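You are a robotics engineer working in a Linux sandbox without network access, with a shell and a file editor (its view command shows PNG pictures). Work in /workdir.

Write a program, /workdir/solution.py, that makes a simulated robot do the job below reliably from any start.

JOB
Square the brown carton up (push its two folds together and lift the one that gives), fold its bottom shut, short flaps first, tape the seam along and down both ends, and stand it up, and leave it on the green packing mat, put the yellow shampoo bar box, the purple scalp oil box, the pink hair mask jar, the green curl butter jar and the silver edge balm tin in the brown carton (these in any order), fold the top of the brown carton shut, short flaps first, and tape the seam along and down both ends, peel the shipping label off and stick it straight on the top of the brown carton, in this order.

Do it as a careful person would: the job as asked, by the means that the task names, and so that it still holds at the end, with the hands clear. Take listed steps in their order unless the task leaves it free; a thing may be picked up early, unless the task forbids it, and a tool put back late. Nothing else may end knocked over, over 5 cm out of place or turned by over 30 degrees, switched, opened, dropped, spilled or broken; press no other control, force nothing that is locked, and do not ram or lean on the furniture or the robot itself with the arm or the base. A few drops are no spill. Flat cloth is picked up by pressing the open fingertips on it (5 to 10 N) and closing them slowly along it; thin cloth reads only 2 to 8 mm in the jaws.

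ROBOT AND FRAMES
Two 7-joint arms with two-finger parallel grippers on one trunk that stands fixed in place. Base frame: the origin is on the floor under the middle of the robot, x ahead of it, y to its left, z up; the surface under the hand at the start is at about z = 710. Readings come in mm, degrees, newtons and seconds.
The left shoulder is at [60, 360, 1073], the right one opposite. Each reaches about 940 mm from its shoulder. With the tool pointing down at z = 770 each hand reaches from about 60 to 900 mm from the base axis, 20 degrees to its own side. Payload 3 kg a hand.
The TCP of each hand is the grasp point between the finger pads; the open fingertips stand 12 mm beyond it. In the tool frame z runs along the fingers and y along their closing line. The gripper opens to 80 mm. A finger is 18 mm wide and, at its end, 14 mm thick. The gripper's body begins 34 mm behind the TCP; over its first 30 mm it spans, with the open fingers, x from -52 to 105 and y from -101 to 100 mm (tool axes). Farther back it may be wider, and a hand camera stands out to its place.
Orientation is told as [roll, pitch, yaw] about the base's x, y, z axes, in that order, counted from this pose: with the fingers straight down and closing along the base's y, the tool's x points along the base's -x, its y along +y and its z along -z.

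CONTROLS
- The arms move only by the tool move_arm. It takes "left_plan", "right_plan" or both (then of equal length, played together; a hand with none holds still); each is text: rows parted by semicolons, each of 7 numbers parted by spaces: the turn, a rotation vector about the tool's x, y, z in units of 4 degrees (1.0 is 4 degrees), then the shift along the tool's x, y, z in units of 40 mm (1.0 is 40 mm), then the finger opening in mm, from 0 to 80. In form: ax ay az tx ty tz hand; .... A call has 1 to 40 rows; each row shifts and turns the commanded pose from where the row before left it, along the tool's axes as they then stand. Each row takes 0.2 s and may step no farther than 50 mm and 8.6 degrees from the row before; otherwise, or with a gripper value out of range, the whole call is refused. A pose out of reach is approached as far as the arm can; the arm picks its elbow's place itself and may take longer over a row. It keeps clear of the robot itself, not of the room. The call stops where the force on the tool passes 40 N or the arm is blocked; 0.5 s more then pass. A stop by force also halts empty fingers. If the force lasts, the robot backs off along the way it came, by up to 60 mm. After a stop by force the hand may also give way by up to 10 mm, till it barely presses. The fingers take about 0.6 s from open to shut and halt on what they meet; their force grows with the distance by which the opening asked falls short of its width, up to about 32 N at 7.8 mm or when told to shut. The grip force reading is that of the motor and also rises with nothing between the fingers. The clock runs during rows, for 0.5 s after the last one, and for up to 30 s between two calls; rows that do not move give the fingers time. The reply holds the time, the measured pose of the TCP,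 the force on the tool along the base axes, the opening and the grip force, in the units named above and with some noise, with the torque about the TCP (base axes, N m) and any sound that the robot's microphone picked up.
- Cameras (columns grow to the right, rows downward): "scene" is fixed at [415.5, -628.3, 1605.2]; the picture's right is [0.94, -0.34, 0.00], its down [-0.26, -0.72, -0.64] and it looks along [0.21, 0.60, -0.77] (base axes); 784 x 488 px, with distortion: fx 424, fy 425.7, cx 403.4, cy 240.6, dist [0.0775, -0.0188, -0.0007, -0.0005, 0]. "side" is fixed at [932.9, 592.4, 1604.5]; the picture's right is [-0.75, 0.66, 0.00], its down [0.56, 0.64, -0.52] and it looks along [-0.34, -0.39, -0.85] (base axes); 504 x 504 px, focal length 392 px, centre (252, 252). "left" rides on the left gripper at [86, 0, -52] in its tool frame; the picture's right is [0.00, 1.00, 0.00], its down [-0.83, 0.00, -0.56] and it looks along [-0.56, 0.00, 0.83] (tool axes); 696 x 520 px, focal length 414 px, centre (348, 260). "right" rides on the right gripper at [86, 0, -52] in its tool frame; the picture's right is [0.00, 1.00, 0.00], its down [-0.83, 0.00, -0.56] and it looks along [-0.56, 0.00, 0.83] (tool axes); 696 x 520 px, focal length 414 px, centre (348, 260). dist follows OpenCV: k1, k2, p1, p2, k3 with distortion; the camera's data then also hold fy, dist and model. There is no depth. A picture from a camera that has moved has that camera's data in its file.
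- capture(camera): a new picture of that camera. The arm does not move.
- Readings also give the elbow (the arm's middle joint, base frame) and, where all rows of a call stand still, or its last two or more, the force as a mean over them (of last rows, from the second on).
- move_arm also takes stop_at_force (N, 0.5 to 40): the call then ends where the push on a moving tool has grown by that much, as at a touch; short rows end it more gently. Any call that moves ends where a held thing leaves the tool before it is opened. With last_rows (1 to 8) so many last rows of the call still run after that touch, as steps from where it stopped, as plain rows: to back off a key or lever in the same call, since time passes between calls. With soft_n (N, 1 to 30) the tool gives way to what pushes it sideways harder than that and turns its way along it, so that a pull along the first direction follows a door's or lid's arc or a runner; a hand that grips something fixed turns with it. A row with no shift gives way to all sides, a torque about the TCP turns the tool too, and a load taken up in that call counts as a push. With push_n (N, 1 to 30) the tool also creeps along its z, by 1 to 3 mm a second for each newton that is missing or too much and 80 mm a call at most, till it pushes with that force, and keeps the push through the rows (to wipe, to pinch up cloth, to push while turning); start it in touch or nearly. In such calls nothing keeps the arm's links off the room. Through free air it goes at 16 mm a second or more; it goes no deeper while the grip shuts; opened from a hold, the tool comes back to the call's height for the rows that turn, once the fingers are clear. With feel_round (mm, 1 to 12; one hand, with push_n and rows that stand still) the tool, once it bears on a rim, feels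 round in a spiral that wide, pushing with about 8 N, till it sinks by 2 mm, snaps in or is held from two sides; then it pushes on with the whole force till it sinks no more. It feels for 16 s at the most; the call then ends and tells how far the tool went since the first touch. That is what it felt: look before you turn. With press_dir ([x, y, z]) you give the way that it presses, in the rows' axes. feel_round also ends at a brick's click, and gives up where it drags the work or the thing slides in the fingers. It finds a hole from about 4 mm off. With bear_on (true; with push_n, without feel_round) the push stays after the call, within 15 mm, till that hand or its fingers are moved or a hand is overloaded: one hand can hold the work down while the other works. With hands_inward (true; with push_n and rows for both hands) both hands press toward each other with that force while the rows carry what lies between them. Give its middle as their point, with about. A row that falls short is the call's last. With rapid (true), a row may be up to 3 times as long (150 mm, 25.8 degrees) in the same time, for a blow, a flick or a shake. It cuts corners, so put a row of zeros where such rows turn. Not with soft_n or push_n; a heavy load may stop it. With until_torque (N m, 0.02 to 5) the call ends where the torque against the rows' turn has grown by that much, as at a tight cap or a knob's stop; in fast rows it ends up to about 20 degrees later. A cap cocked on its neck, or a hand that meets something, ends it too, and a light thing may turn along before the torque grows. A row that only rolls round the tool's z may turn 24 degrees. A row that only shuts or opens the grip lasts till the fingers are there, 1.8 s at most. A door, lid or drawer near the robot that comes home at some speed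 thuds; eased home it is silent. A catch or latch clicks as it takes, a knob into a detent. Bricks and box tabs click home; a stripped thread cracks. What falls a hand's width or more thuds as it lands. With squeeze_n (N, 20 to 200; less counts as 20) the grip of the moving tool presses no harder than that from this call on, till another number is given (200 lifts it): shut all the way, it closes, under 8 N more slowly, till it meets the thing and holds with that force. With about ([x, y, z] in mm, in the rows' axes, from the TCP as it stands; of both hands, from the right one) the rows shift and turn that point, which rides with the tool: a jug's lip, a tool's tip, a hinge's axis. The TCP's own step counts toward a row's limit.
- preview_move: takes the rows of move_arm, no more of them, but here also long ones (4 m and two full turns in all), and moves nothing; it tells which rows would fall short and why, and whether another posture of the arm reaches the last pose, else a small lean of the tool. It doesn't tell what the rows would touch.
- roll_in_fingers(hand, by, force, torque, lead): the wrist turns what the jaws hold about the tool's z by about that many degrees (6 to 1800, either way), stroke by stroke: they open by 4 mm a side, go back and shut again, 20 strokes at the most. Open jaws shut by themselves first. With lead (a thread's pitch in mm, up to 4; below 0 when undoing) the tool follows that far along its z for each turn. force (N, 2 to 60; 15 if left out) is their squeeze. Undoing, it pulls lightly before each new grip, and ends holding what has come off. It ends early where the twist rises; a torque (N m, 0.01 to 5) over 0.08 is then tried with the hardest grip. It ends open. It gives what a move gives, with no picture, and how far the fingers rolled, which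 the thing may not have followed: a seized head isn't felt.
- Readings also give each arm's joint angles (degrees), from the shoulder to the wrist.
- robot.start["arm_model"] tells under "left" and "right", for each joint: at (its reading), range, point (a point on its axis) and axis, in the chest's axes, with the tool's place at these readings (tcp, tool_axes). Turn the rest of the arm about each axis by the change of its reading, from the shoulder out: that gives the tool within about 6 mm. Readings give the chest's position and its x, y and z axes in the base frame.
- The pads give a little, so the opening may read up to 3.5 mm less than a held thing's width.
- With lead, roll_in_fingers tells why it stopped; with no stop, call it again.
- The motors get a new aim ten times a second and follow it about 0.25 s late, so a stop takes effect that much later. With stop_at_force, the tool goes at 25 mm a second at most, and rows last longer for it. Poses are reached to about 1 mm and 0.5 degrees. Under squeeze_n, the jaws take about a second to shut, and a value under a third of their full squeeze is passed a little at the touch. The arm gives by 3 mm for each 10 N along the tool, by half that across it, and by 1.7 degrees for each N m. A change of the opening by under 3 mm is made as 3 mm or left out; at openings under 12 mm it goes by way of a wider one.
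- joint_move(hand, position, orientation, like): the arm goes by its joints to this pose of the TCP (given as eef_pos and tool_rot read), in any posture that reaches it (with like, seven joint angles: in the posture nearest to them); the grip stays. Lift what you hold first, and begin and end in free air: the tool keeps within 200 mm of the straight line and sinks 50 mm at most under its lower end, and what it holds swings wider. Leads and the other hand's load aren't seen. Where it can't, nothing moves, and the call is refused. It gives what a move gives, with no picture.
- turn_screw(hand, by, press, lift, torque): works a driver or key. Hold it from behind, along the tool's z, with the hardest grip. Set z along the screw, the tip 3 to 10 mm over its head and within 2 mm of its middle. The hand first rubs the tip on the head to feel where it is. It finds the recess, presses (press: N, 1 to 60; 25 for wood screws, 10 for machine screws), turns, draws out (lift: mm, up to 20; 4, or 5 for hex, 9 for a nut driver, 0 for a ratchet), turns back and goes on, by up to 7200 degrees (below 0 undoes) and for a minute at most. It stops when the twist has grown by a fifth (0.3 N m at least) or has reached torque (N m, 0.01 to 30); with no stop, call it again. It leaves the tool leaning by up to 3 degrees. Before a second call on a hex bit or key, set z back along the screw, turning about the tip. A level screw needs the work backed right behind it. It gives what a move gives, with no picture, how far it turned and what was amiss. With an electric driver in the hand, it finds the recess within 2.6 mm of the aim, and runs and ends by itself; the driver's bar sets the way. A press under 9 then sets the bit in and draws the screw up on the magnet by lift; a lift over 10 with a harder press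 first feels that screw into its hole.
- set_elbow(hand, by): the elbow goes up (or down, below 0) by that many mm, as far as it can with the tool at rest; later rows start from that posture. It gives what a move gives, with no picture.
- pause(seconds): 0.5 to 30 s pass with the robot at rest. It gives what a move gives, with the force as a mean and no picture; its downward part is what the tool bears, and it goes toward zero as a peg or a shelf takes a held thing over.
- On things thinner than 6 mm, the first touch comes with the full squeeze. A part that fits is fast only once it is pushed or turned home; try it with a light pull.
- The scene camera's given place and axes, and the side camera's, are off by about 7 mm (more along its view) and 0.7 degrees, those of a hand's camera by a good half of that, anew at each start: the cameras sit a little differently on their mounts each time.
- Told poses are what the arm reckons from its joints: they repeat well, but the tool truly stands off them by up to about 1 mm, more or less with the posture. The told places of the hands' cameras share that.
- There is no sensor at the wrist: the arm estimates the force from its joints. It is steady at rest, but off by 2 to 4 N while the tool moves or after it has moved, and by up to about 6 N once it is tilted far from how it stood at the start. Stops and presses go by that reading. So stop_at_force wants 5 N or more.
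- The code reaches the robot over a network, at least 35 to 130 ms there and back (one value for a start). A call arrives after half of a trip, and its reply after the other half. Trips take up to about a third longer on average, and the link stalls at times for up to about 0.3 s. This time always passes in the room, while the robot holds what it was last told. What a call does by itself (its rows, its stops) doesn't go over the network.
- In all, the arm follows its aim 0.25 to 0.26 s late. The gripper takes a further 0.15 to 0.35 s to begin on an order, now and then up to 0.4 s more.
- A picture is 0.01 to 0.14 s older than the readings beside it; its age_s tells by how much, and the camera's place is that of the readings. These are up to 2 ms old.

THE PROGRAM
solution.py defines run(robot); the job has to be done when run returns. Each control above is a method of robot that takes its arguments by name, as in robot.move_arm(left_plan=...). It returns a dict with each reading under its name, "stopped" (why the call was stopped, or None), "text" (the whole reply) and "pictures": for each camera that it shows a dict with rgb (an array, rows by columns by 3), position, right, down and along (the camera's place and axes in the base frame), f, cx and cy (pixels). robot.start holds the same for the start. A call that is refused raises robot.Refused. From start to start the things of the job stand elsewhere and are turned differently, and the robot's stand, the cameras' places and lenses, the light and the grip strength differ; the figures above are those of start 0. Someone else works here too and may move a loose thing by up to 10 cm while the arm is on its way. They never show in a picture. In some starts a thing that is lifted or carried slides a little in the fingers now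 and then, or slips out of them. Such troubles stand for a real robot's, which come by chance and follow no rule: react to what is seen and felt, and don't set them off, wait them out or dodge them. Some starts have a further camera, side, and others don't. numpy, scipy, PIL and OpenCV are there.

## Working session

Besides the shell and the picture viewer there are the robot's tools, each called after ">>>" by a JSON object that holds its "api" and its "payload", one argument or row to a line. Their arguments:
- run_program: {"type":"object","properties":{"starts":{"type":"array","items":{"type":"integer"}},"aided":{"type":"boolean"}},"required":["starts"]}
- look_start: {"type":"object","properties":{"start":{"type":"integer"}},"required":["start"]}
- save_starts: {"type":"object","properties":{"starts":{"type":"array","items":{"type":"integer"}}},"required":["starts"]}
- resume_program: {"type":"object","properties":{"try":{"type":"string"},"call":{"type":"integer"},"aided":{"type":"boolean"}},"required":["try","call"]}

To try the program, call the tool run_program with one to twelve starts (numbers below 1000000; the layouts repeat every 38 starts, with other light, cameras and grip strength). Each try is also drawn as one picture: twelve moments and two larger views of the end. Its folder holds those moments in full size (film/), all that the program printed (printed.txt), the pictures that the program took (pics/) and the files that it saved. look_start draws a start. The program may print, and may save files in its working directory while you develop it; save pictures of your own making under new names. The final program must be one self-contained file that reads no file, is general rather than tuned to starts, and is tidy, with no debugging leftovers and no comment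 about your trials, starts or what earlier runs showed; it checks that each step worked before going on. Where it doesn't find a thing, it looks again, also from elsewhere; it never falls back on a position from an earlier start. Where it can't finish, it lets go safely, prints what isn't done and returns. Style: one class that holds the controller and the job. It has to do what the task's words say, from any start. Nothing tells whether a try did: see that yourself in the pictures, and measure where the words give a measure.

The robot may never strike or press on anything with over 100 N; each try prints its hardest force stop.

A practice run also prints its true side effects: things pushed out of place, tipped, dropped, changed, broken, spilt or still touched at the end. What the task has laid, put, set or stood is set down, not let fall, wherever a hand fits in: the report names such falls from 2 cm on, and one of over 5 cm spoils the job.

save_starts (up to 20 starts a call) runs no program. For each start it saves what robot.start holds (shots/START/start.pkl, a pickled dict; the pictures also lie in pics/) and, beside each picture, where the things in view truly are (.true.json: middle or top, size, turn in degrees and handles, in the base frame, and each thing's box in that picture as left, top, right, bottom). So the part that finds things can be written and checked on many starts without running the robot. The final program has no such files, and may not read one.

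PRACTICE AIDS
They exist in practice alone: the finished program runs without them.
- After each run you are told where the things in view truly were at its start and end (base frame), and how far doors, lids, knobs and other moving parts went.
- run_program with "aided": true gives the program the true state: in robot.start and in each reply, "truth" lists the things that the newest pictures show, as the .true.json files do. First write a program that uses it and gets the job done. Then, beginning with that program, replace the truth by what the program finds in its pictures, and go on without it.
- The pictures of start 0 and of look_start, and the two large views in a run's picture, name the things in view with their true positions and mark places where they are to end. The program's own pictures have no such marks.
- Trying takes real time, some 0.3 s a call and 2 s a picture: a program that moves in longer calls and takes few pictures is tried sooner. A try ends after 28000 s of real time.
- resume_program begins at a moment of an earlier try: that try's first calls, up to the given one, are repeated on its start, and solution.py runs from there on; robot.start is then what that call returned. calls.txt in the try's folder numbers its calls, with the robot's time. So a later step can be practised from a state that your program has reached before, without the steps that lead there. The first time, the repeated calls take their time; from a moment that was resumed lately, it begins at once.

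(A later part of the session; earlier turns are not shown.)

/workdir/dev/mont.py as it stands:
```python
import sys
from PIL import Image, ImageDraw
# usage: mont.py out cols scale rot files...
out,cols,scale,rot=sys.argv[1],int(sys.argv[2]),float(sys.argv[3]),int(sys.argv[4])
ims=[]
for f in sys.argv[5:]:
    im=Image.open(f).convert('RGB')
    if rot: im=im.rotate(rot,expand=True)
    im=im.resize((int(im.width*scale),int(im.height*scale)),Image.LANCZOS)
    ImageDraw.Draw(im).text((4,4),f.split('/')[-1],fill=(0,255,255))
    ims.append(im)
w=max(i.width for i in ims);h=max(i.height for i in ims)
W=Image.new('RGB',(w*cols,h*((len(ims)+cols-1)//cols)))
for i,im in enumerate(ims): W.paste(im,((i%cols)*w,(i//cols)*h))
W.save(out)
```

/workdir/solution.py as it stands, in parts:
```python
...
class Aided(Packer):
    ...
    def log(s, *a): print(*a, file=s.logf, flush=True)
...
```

```bash
cd /workdir && cat > dev/tb.sh <<'E'
#!/bin/bash
# dev/tb.sh RUN pattern before after [nth] [L|R] [width]
n=$(grep -n "$2" /workdir/runs/$1/log.txt | sed -n "${5:-1}p" | cut -d: -f1)
sed -n "$((n-$3)),$((n+$4))p" /workdir/runs/$1/log.txt | sed 's/  */ /g; s/ o79.9//g; s/ o80.0//g; s/ o80.1//g; s/the force on the tool //; s/ (the readings.*//; s/; the commanded.*//; s/a hand did not get where it was sent//' | { case "$6" in R) sed 's/ \[[^|]*| / /';; L) sed 's/ | \[[^ ]* F[^ ]* M[^ ]*\( o[0-9.]*\)\?/ /';; *) cat;; esac; } | sed "${NOC:+s/C\[.*t[0-9]* \([a-z]*=-\?[0-9]* \)*//}" | cut -c1-${7:-230}
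E
chmod +x dev/tb.sh; dev/tb.sh 073_start12 "TROUBLE.*reach" 7 0 1 L 330; echo; NOC=1 dev/tb.sh 073_start30 "TROUBLE.*reach" 12 0 1 R 330; sed -n 1120p solution.py
```

```text
MOVED pink hair mask jar [607,-64,736] [591,-61,736] 0
MOVED silver edge balm tin [668,-65,733] [653,-58,733] 0
 717 #353 fold_longs:1118 [594,-38,816] F[1,1,4] M-0.02 o79.8  C[596,-148,764] y-176 t90 bbf=90 btf=-8 ftf=-8 ltf=103 lw=87 rtf=99 
MOVED pink hair mask jar [591,-61,736] [592,-56,736] 0
 720 #354 fold_longs:1119 [595,-37,816] F[-1,4,5] M-0.03 o79.8  C[596,-143,764] y-176 t90 bbf=90 btf=-6 ftf=91 ltf=104 lw=87 rtf=99 
 721 #355 fold_longs:1120 [594,-39,826] F[-1,0,2] M-0.01  C[596,-143,764] y-176 t90 bbf=90 btf=-8 ftf=90 ltf=90 lw=87 rtf=90 left hand out of reach, approached as far as the arm can: row 1 (row 1: the arm would meet the other arm; short by 29.0 mm and 0.0 degrees)
 q [26,37,10,106,8,30,-61] [23,33,-1,111,44,36,-107]
TROUBLE  (out of reach) [('fold_longs', 1120)]

 199 #113 tape_seam:1213 [726,-104,1083] F[0,2,-4] M0.16 o21.8 
 200 #114 tape_seam:1213 [725,-104,1082] F[1,2,5] M0.24 o21.8 heard: rip
 203 #115 tape_seam:1218 [632,-101,1082] F[3,3,9] M0.29 o21.8 heard: rip, rip
 208 #116 tape_seam:1219 [632,-101,1082] F[2,2,10] M0.44 o21.8 
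 214 #117 tape_seam:1220 [435,-96,1067] F[0,4,7] M-0.13 o21.8 heard: rip, rip, rip, rip, rip
 216 #118 tape_seam:1221 [436,-97,1066] F[1,2,6] M-0.27 o21.8 
 218 #119 bear_down:719 [435,-96,1066] F[2,3,6] M-0.14 o21.8 
 219 #120 bear_down:725 [435,-96,1066] F[2,3,5] M-0.15 o21.8 
 224 #121 tape_seam:1223 [318,-92,977] F[0,2,-1] M0.55 o21.8 by 7.0 mm and 2.0 degrees) heard: rip
 q [26,37,11,96,25,37,-76] [82,-38,-64,174,124,43,-73]
 227 #122 tape_seam:1233 [344,-93,1045] F[2,3,-2] M0.47 o21.8 
 231 #123 tape_seam:1235 [468,-286,1096] F[0,3,-3] M0.28 o21.8 heard: snap
TROUBLE  (out of reach) [('tape_seam', 1223), ('roll', 1182)]
            self.go([hold(30), hold(110), raised(push(1, -15, 15), 70), push(1, -15, 15)])
```

```bash
cd /workdir && ls runs/073_start2/*seam-is*.png runs/073_start21/*seam-is*.png runs/073_start27/*seam-is*.png | tr '\n' ' ' | sed 's/runs.073_//g'; python dev/mont.py v/m.png 4 0.5 180 $(ls runs/073_start2/*seam-is*.png | tail -4) $(ls runs/073_start21/*seam-is*.png) $(ls runs/073_start27/*seam-is*.png | head -4); NOC=1 dev/tb.sh 073_start21 "UNDONE tape" 44 0 1 R 120 | grep -v "step_back\|see_c"| head -36
```

```text
start2/026_seam-is-taped_left.png start2/027_seam-is-taped_left.png start2/086_seam-is-taped_left.png start2/087_seam-is-taped_left.png start2/092_seam-is-taped_left.png start2/093_seam-is-taped_left.png start21/033_seam-is-taped_right.png start21/034_seam-is-taped_right.png start21/039_seam-is-taped_right.png start21/040_seam-is-taped_right.png start27/025_seam-is-taped_left.png start27/026_seam-is-taped_left.png start27/031_seam-is-taped_left.png start27/032_seam-is-taped_left.png start27/075_seam-is-taped_left.png start27/076_seam-is-taped_left.png  273 #130 grab:1144 [629,-368,745] F[-1,0,0] M-0.35 o50.0 
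 275 #131 grab:1145 [629,-367,746] F[-2,0,8] M-0.25 o25.3 
 277 #132 grab:1152 [628,-368,783] F[0,1,-4] M0.12 o21.8 
 280 #133 tape_seam:1203 [628,-368,933] F[-1,-1,-5] M0.2 o21.8 
 282 #134 bear_down:719 [628,-368,934] F[-1,-2,-4] M0.05 o21.8 
 283 #135 bear_down:725 [628,-368,934] F[-1,-2,-4] M0.05 o21.8 
 289 #136 tape_seam:1206 [764,-105,1033] F[-2,0,-4] M-0.04 o21.8 
 290 #137 dab:1190 [754,-104,1029] F[-2,-1,-7] M0.02 o21.8 
 290 #138 dab:1191 [738,-104,1029] F[2,0,-5] M-0.93 o22.6 heard: rip
 291 #139 dab:1192 [754,-104,1029] F[-2,-2,-5] M-0.04 o21.8 
 292 #140 dab:1190 [754,-104,1044] F[-2,-1,-5] M-0.01 o21.8 
 293 #141 dab:1191 [738,-104,1044] F[4,-2,-5] M-0.89 o22.6 heard: rip
 294 #142 dab:1192 [754,-104,1044] F[-3,0,-6] M-0.01 o21.8 
 294 #143 dab:1190 [754,-104,1062] F[-4,-1,-5] M0.09 o21.8 
 295 #144 dab:1191 [738,-104,1063] F[4,0,-6] M-0.84 o22.6 heard: rip
 296 #145 dab:1192 [754,-104,1061] F[-1,-1,-7] M0.02 o21.8 
 298 #146 tape_seam:1210 [725,-103,1092] F[-2,-1,-4] M0.05 o21.8 
 299 #147 tape_seam:1213 [723,-103,1087] F[-1,0,4] M0.3 o21.8 heard: rip
 302 #148 tape_seam:1218 [630,-100,1086] F[1,-2,8] M0.39 o21.8 heard: rip
 308 #149 tape_seam:1219 [630,-100,1086] F[-1,-1,9] M0.34 o21.8 
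 313 #150 tape_seam:1220 [429,-94,1071] F[-2,-2,0] M-0.34 o21.8 heard: snap
 315 #151 tape_seam:1221 [430,-96,1072] F[-3,-4,1] M-0.21 o22.0 heard: rip
 317 #152 bear_down:719 [430,-94,1071] F[-1,0,1] M-0.37 o21.8 
 318 #153 bear_down:725 [430,-94,1071] F[-1,0,1] M-0.39 o21.8 
 324 #154 tape_seam:1223 [299,-89,959] F[-2,-2,-5] M0.23 o21.8 heard: rip
 327 #155 tape_seam:1224 [312,-89,926] F[-12,-1,-5] M0.73 o22.3 heard: rip, rip
 330 #156 tape_seam:1227 [370,-91,999] F[-3,-2,-7] M0.13 o22.7 
 331 #157 tape_seam:1227 [381,-91,1006] F[-3,0,-6] M0.19 o22.7 
 332 #158 tape_seam:1227 [391,-92,1013] F[-2,0,-6] M0.2 o22.7 
 333 #159 tape_seam:1227 [403,-92,1018] F[-2,-1,-5] M0.14 o22.6 
 334 #160 tape_seam:1233 [371,-91,1039] F[-1,-2,-6] M0.21 o22.6 
 338 #161 tape_seam:1235 [465,-283,1103] F[-1,-1,-7] M0.15 o22.0 heard: snap
 343 #162 put_down:760 [626,-366,765] F[0,2,-4] M0.14 o21.8 
 344 #163 put_down:761 [627,-367,751] F[-2,0,-3] M-0.23 o21.8 hand): changed by as much as was asked
 346 #164 put_down:762 [627,-367,751] F[-1,-1,0] M-0.22 o51.8 
 347 #165 put_down:763 [600,-368,899] F[0,-2,0] M-0.08 o51.8 
```

View /workdir/v/m.png

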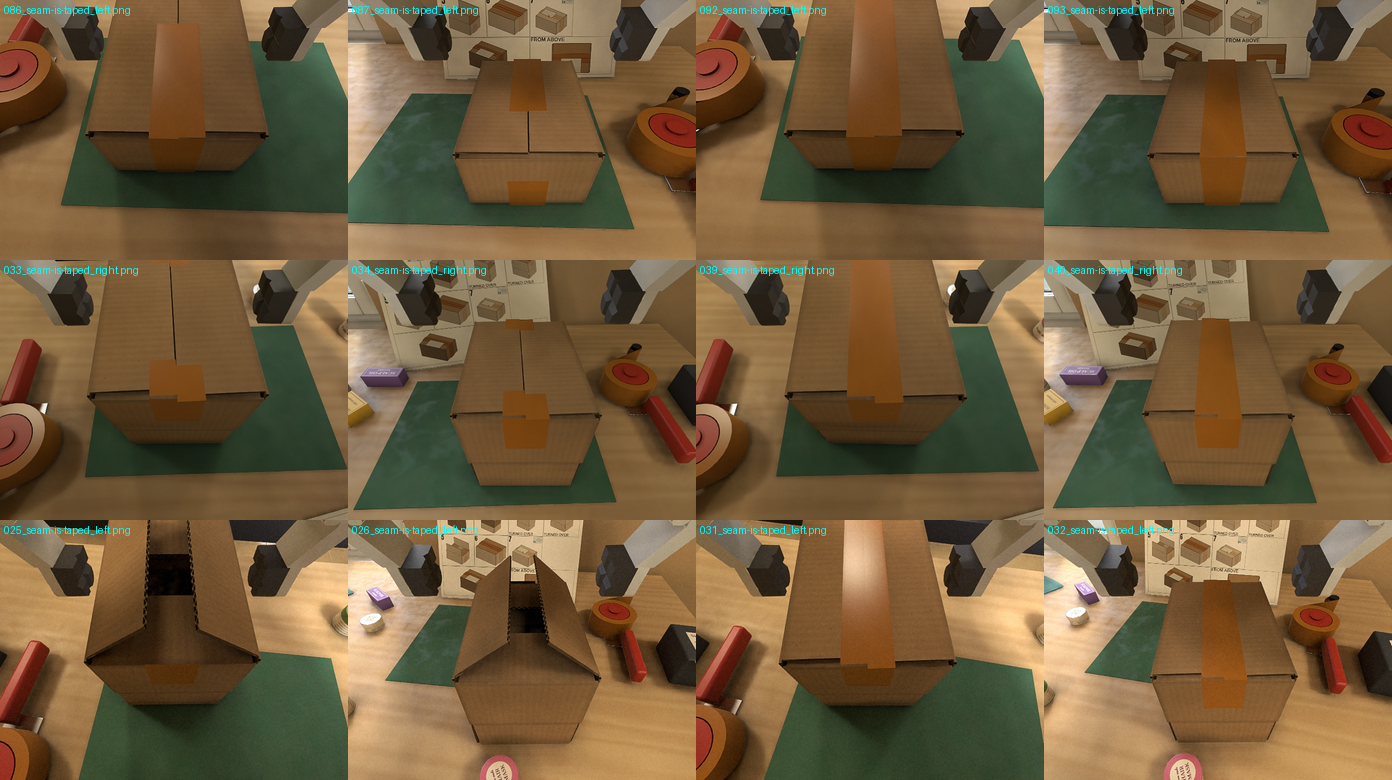

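```bash
cd /workdir && wc -l src/*.py
```

```text
  203 src/a_geo.py
  417 src/b_vision.py
  950 src/c_job.py
    4 src/y_run.py
   70 src/z_dev.py
 1644 total
```

```bash
cd /workdir && cat src/a_geo.py
```

```text
"""Erect, fill, tape and label a carton with two arms. Lengths are in mm, angles in degrees, forces in N."""
import contextlib
import itertools
import re
from types import SimpleNamespace

import cv2
import numpy as np
from scipy import ndimage
from scipy.optimize import least_squares
from scipy.spatial.transform import Rotation

HANDS = ('left', 'right')
SIDES = (1, -1)
DOWN = np.diag([-1.0, 1.0, -1.0, 1.0])
SHOULDER = np.array([60.0, 360.0, 1073.0])
EASY_JOINTS = [0, 10, 0, 120, 0, 60, 0]

TABLE, MAT = 710.0, 712.0
MAT_HALF = np.array([145.0, 200.0])

# The carton between its creases: half length, half width, wall height, flap length and board thickness.
LONG, WIDE, WALL, FLAP, BOARD = 105.0, 75.0, 101.0, 75.0, 3.5
FLAT_HALF = np.array([WALL / 2 + FLAP, LONG + WIDE])
FLUTE_PITCH = 7.6
# Height of the upper long creases over the mat, by which end is up.
CREASE = {'bottom': 176.7, 'top': 102.7}

# Its shapes: the end that is up, and how far its short and its long flaps are folded in.
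FLAT, LYING = 'flat', 'lying'
TUBE, BOTTOM_SHORTS, BOTTOM_ROOF, BOTTOM_SHUT = (('bottom', *a) for a in ((0, 0), (90, 0), (90, 52), (90, 90)))
UPRIGHT, SPREAD, OPEN_WIDE, TOP_SHORTS, TOP_ROOF, TOP_SHUT = (
    ('top', *a) for a in ((0, 0), (4, -12), (-82, -12), (62, -10), (90, 52), (90, 90)))

# Length, width (across the jaws) and height.
GOODS = {'silver tin': (50, 50, 28), 'yellow box': (68, 50, 30), 'pink jar': (52, 52, 42),
         'purple box': (90, 34, 34), 'green jar': (52, 52, 42)}
# Place along the carton, sideways tilt of the hand, and lowest height of the TCP.
SLOTS = {'silver tin': (-58, -15, 762), 'yellow box': (58, 15, 762), 'pink jar': (-3, -3, 762),
         'purple box': (-3, -3, 789), 'green jar': (56, 8, 785)}
LEAN = 13.0

inv = np.linalg.inv
norm = np.linalg.norm


def shift(x, y, z):
    T = np.eye(4)
    T[:3, 3] = x, y, z
    return T


def turn(axis, degrees):
    T = np.eye(4)
    T[:3, :3] = Rotation.from_euler(axis, degrees, degrees=True).as_matrix()
    return T


def rx(a):
    return turn('x', a)


def ry(a):
    return turn('y', a)


def rz(a):
    return turn('z', a)


def sind(a):
    return np.sin(np.radians(a))


def cosd(a):
    return np.cos(np.radians(a))


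def wrap(a, period=360):
    return (a + period / 2) % period - period / 2


def yaw_of(T):
    return np.degrees(np.arctan2(T[1, 0], T[0, 0]))


def facing(T, yaw):
    """This place of a thing with two like ends, or that place turned round: whichever is nearer to this yaw."""
    return T if abs(wrap(yaw_of(T) - yaw)) <= 90 else T @ rz(180)


def apart(A, B):
    return norm(A[:2, 3] - B[:2, 3])


def on_mat(x, y, yaw=0.0):
    return shift(x, y, MAT) @ rz(yaw)


def apply(T, points):
    return np.asarray(points, float) @ T[:3, :3].T + T[:3, 3]


def angle_between(A, B):
    return np.degrees(Rotation.from_matrix(A[:3, :3].T @ B[:3, :3]).magnitude())


def blend(A, B, t):
    T = shift(*(A[:3, 3] * (1 - t) + B[:3, 3] * t))
    T[:3, :3] = A[:3, :3] @ Rotation.from_rotvec(t * Rotation.from_matrix(A[:3, :3].T @ B[:3, :3]).as_rotvec()).as_matrix()
    return T


def raised(T, dz):
    return shift(0, 0, dz) @ T


def edgewise(side, tilt=0.0):
    """Fingers side by side along x, camera outward, the hand leaning toward its own side."""
    return rx(-side * tilt) @ rz(-side * 90) @ DOWN


def touch(point, normal, R):
    """The pose with orientation R whose leading fingertip edge lies on a surface at this point."""
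    corner = min((R[:3, :3] @ [x, 0, 12] for x in (-9, 9)), key=lambda c: c @ normal)
    return shift(*(np.asarray(point, float) - corner)) @ R


def outer_face(frame, side, half, angle, radius, tilt, gap=0.0, along=0.0):
    """Fingertips on the outside of a flap that hinges at y = side * half and is folded in by this angle."""
    normal = np.array([0, cosd(angle), sind(angle)])
    point = np.array([along, half - radius * sind(angle), radius * cosd(angle)]) + (BOARD + gap) * normal
    return frame @ rz(90 - 90 * side) @ touch(point, normal, edgewise(1, tilt))


def inner_face(frame, side, angle, gap=0.0, radius=55.0):
    """Fingertips on the inside of a short flap that is bent outward by this angle."""
    normal = np.array([0, -cosd(angle), sind(angle)])
    point = np.array([0, LONG + radius * sind(angle), radius * cosd(angle)]) + gap * normal
    return frame @ rz(90 - 90 * side) @ touch(point, normal, edgewise(1, max(angle - 90, 0) / 3))


def short_push(frame, side, angle, gap=0.0, radius=42.0):
    """One finger on a short flap, the other outside the wall, so that the flap can go deep into the carton."""
    y = LONG - radius * sind(angle) + (BOARD + gap) * cosd(angle)
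    z = radius * cosd(angle) + (BOARD + gap) * sind(angle)
    return frame @ shift(22, side * y, z) @ rx(-side * 5) @ shift(0, side * (54 if angle < 85 else 42), 12) @ DOWN


def long_pinch(frame, side, height=62.0, spread=0.0):
    """The jaws over a long flap that is bent outward by spread."""
    return frame @ rz(90 - 90 * side) @ shift(-55, WIDE + BOARD / 2, 0) @ rx(-spread) @ shift(0, 0, height) @ DOWN


def grasp(place, yaw, lean, tilt):
    return shift(*place[:3, 3]) @ rz(yaw) @ ry(lean) @ rx(tilt) @ DOWN


def wrist_allows(place, yaw):
    """Whether the left hand can turn to this yaw there."""
    return -195 < yaw - np.degrees(np.arctan2(place[1, 3] - SHOULDER[1], place[0, 3] - SHOULDER[0])) < 105


def arm_spheres(T):
    """Rough balls (x, y, z, radius) around the open left hand, its wrist and its forearm; None when out of reach."""
    hand = [(0, s * y, z, r) for s in SIDES for y, z, r in ((47, 4, 9), (48, -9, 10), (52, -22, 12))]
    hand += [(0, y, z, 22) for y in np.linspace(-81, 81, 7) for z in (-54, -92)]
    hand += [(-38, 0, -63, 18), (93, 0, -66, 21), (55, 0, -85, 14), (0, 0, -135, 46), (0, 0, -175, 48), (0, 0, -215, 52)]
    hand = np.array(hand, float)
    axis = T[:3, 2]
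    wrist = T[:3, 3] - 207 * axis
    out = wrist - SHOULDER
    out -= axis * (out @ axis)
    joint = wrist - 88 * out / norm(out)
    line = joint - SHOULDER
    reach = norm(line)
    if not 260 < reach < 716:
        return None
    line /= reach
    up = np.array([0, 0, 1.0]) - line * line[2]
    ahead = (reach ** 2 + 327 ** 2 - 393 ** 2) / (2 * reach)
    elbow = SHOULDER + ahead * line + np.sqrt(327 ** 2 - ahead ** 2) * up / norm(up)
    if (joint - elbow) @ axis < -0.35 * 393:
        return None
    arm = [np.r_[joint + t * (elbow - joint), 64] for t in (0, 0.2, 0.4, 0.6)] + [np.r_[(joint + wrist) / 2, 56]]
    return np.vstack([np.c_[apply(T, hand[:, :3]), hand[:, 3]], arm])


def clearance(spheres, frame, half):
    """Least distance from the balls to the box with this middle and these half sizes."""
    d = np.abs(apply(inv(frame), spheres[:, :3])) - half
    return (norm(np.maximum(d, 0), axis=1) + np.minimum(d.max(1), 0) - spheres[:, 3]).min()


# The tape gun in its own frame (lying, x from the handle to the roller), and that frame when it stands on its roller.
# The hand leans back until the handle lies against its camera, so that the gun cannot droop in the jaws.
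GUN_HANDLE = shift(-39, -17, 0)
GUN_GRIP = GUN_HANDLE @ DOWN @ ry(-17.5)
GUN_ROLLER = np.array([142.0, -52.0, 0.0])
GUN_UPRIGHT = np.array([[0, -1, 0, 0], [0, 0, 1, 0], [-1, 0, 0, 0], [0, 0, 0, 1.0]])

FEEDER_MIDDLE = np.array([26.0, 0.0])
FEEDER_TOP = 785.0
```

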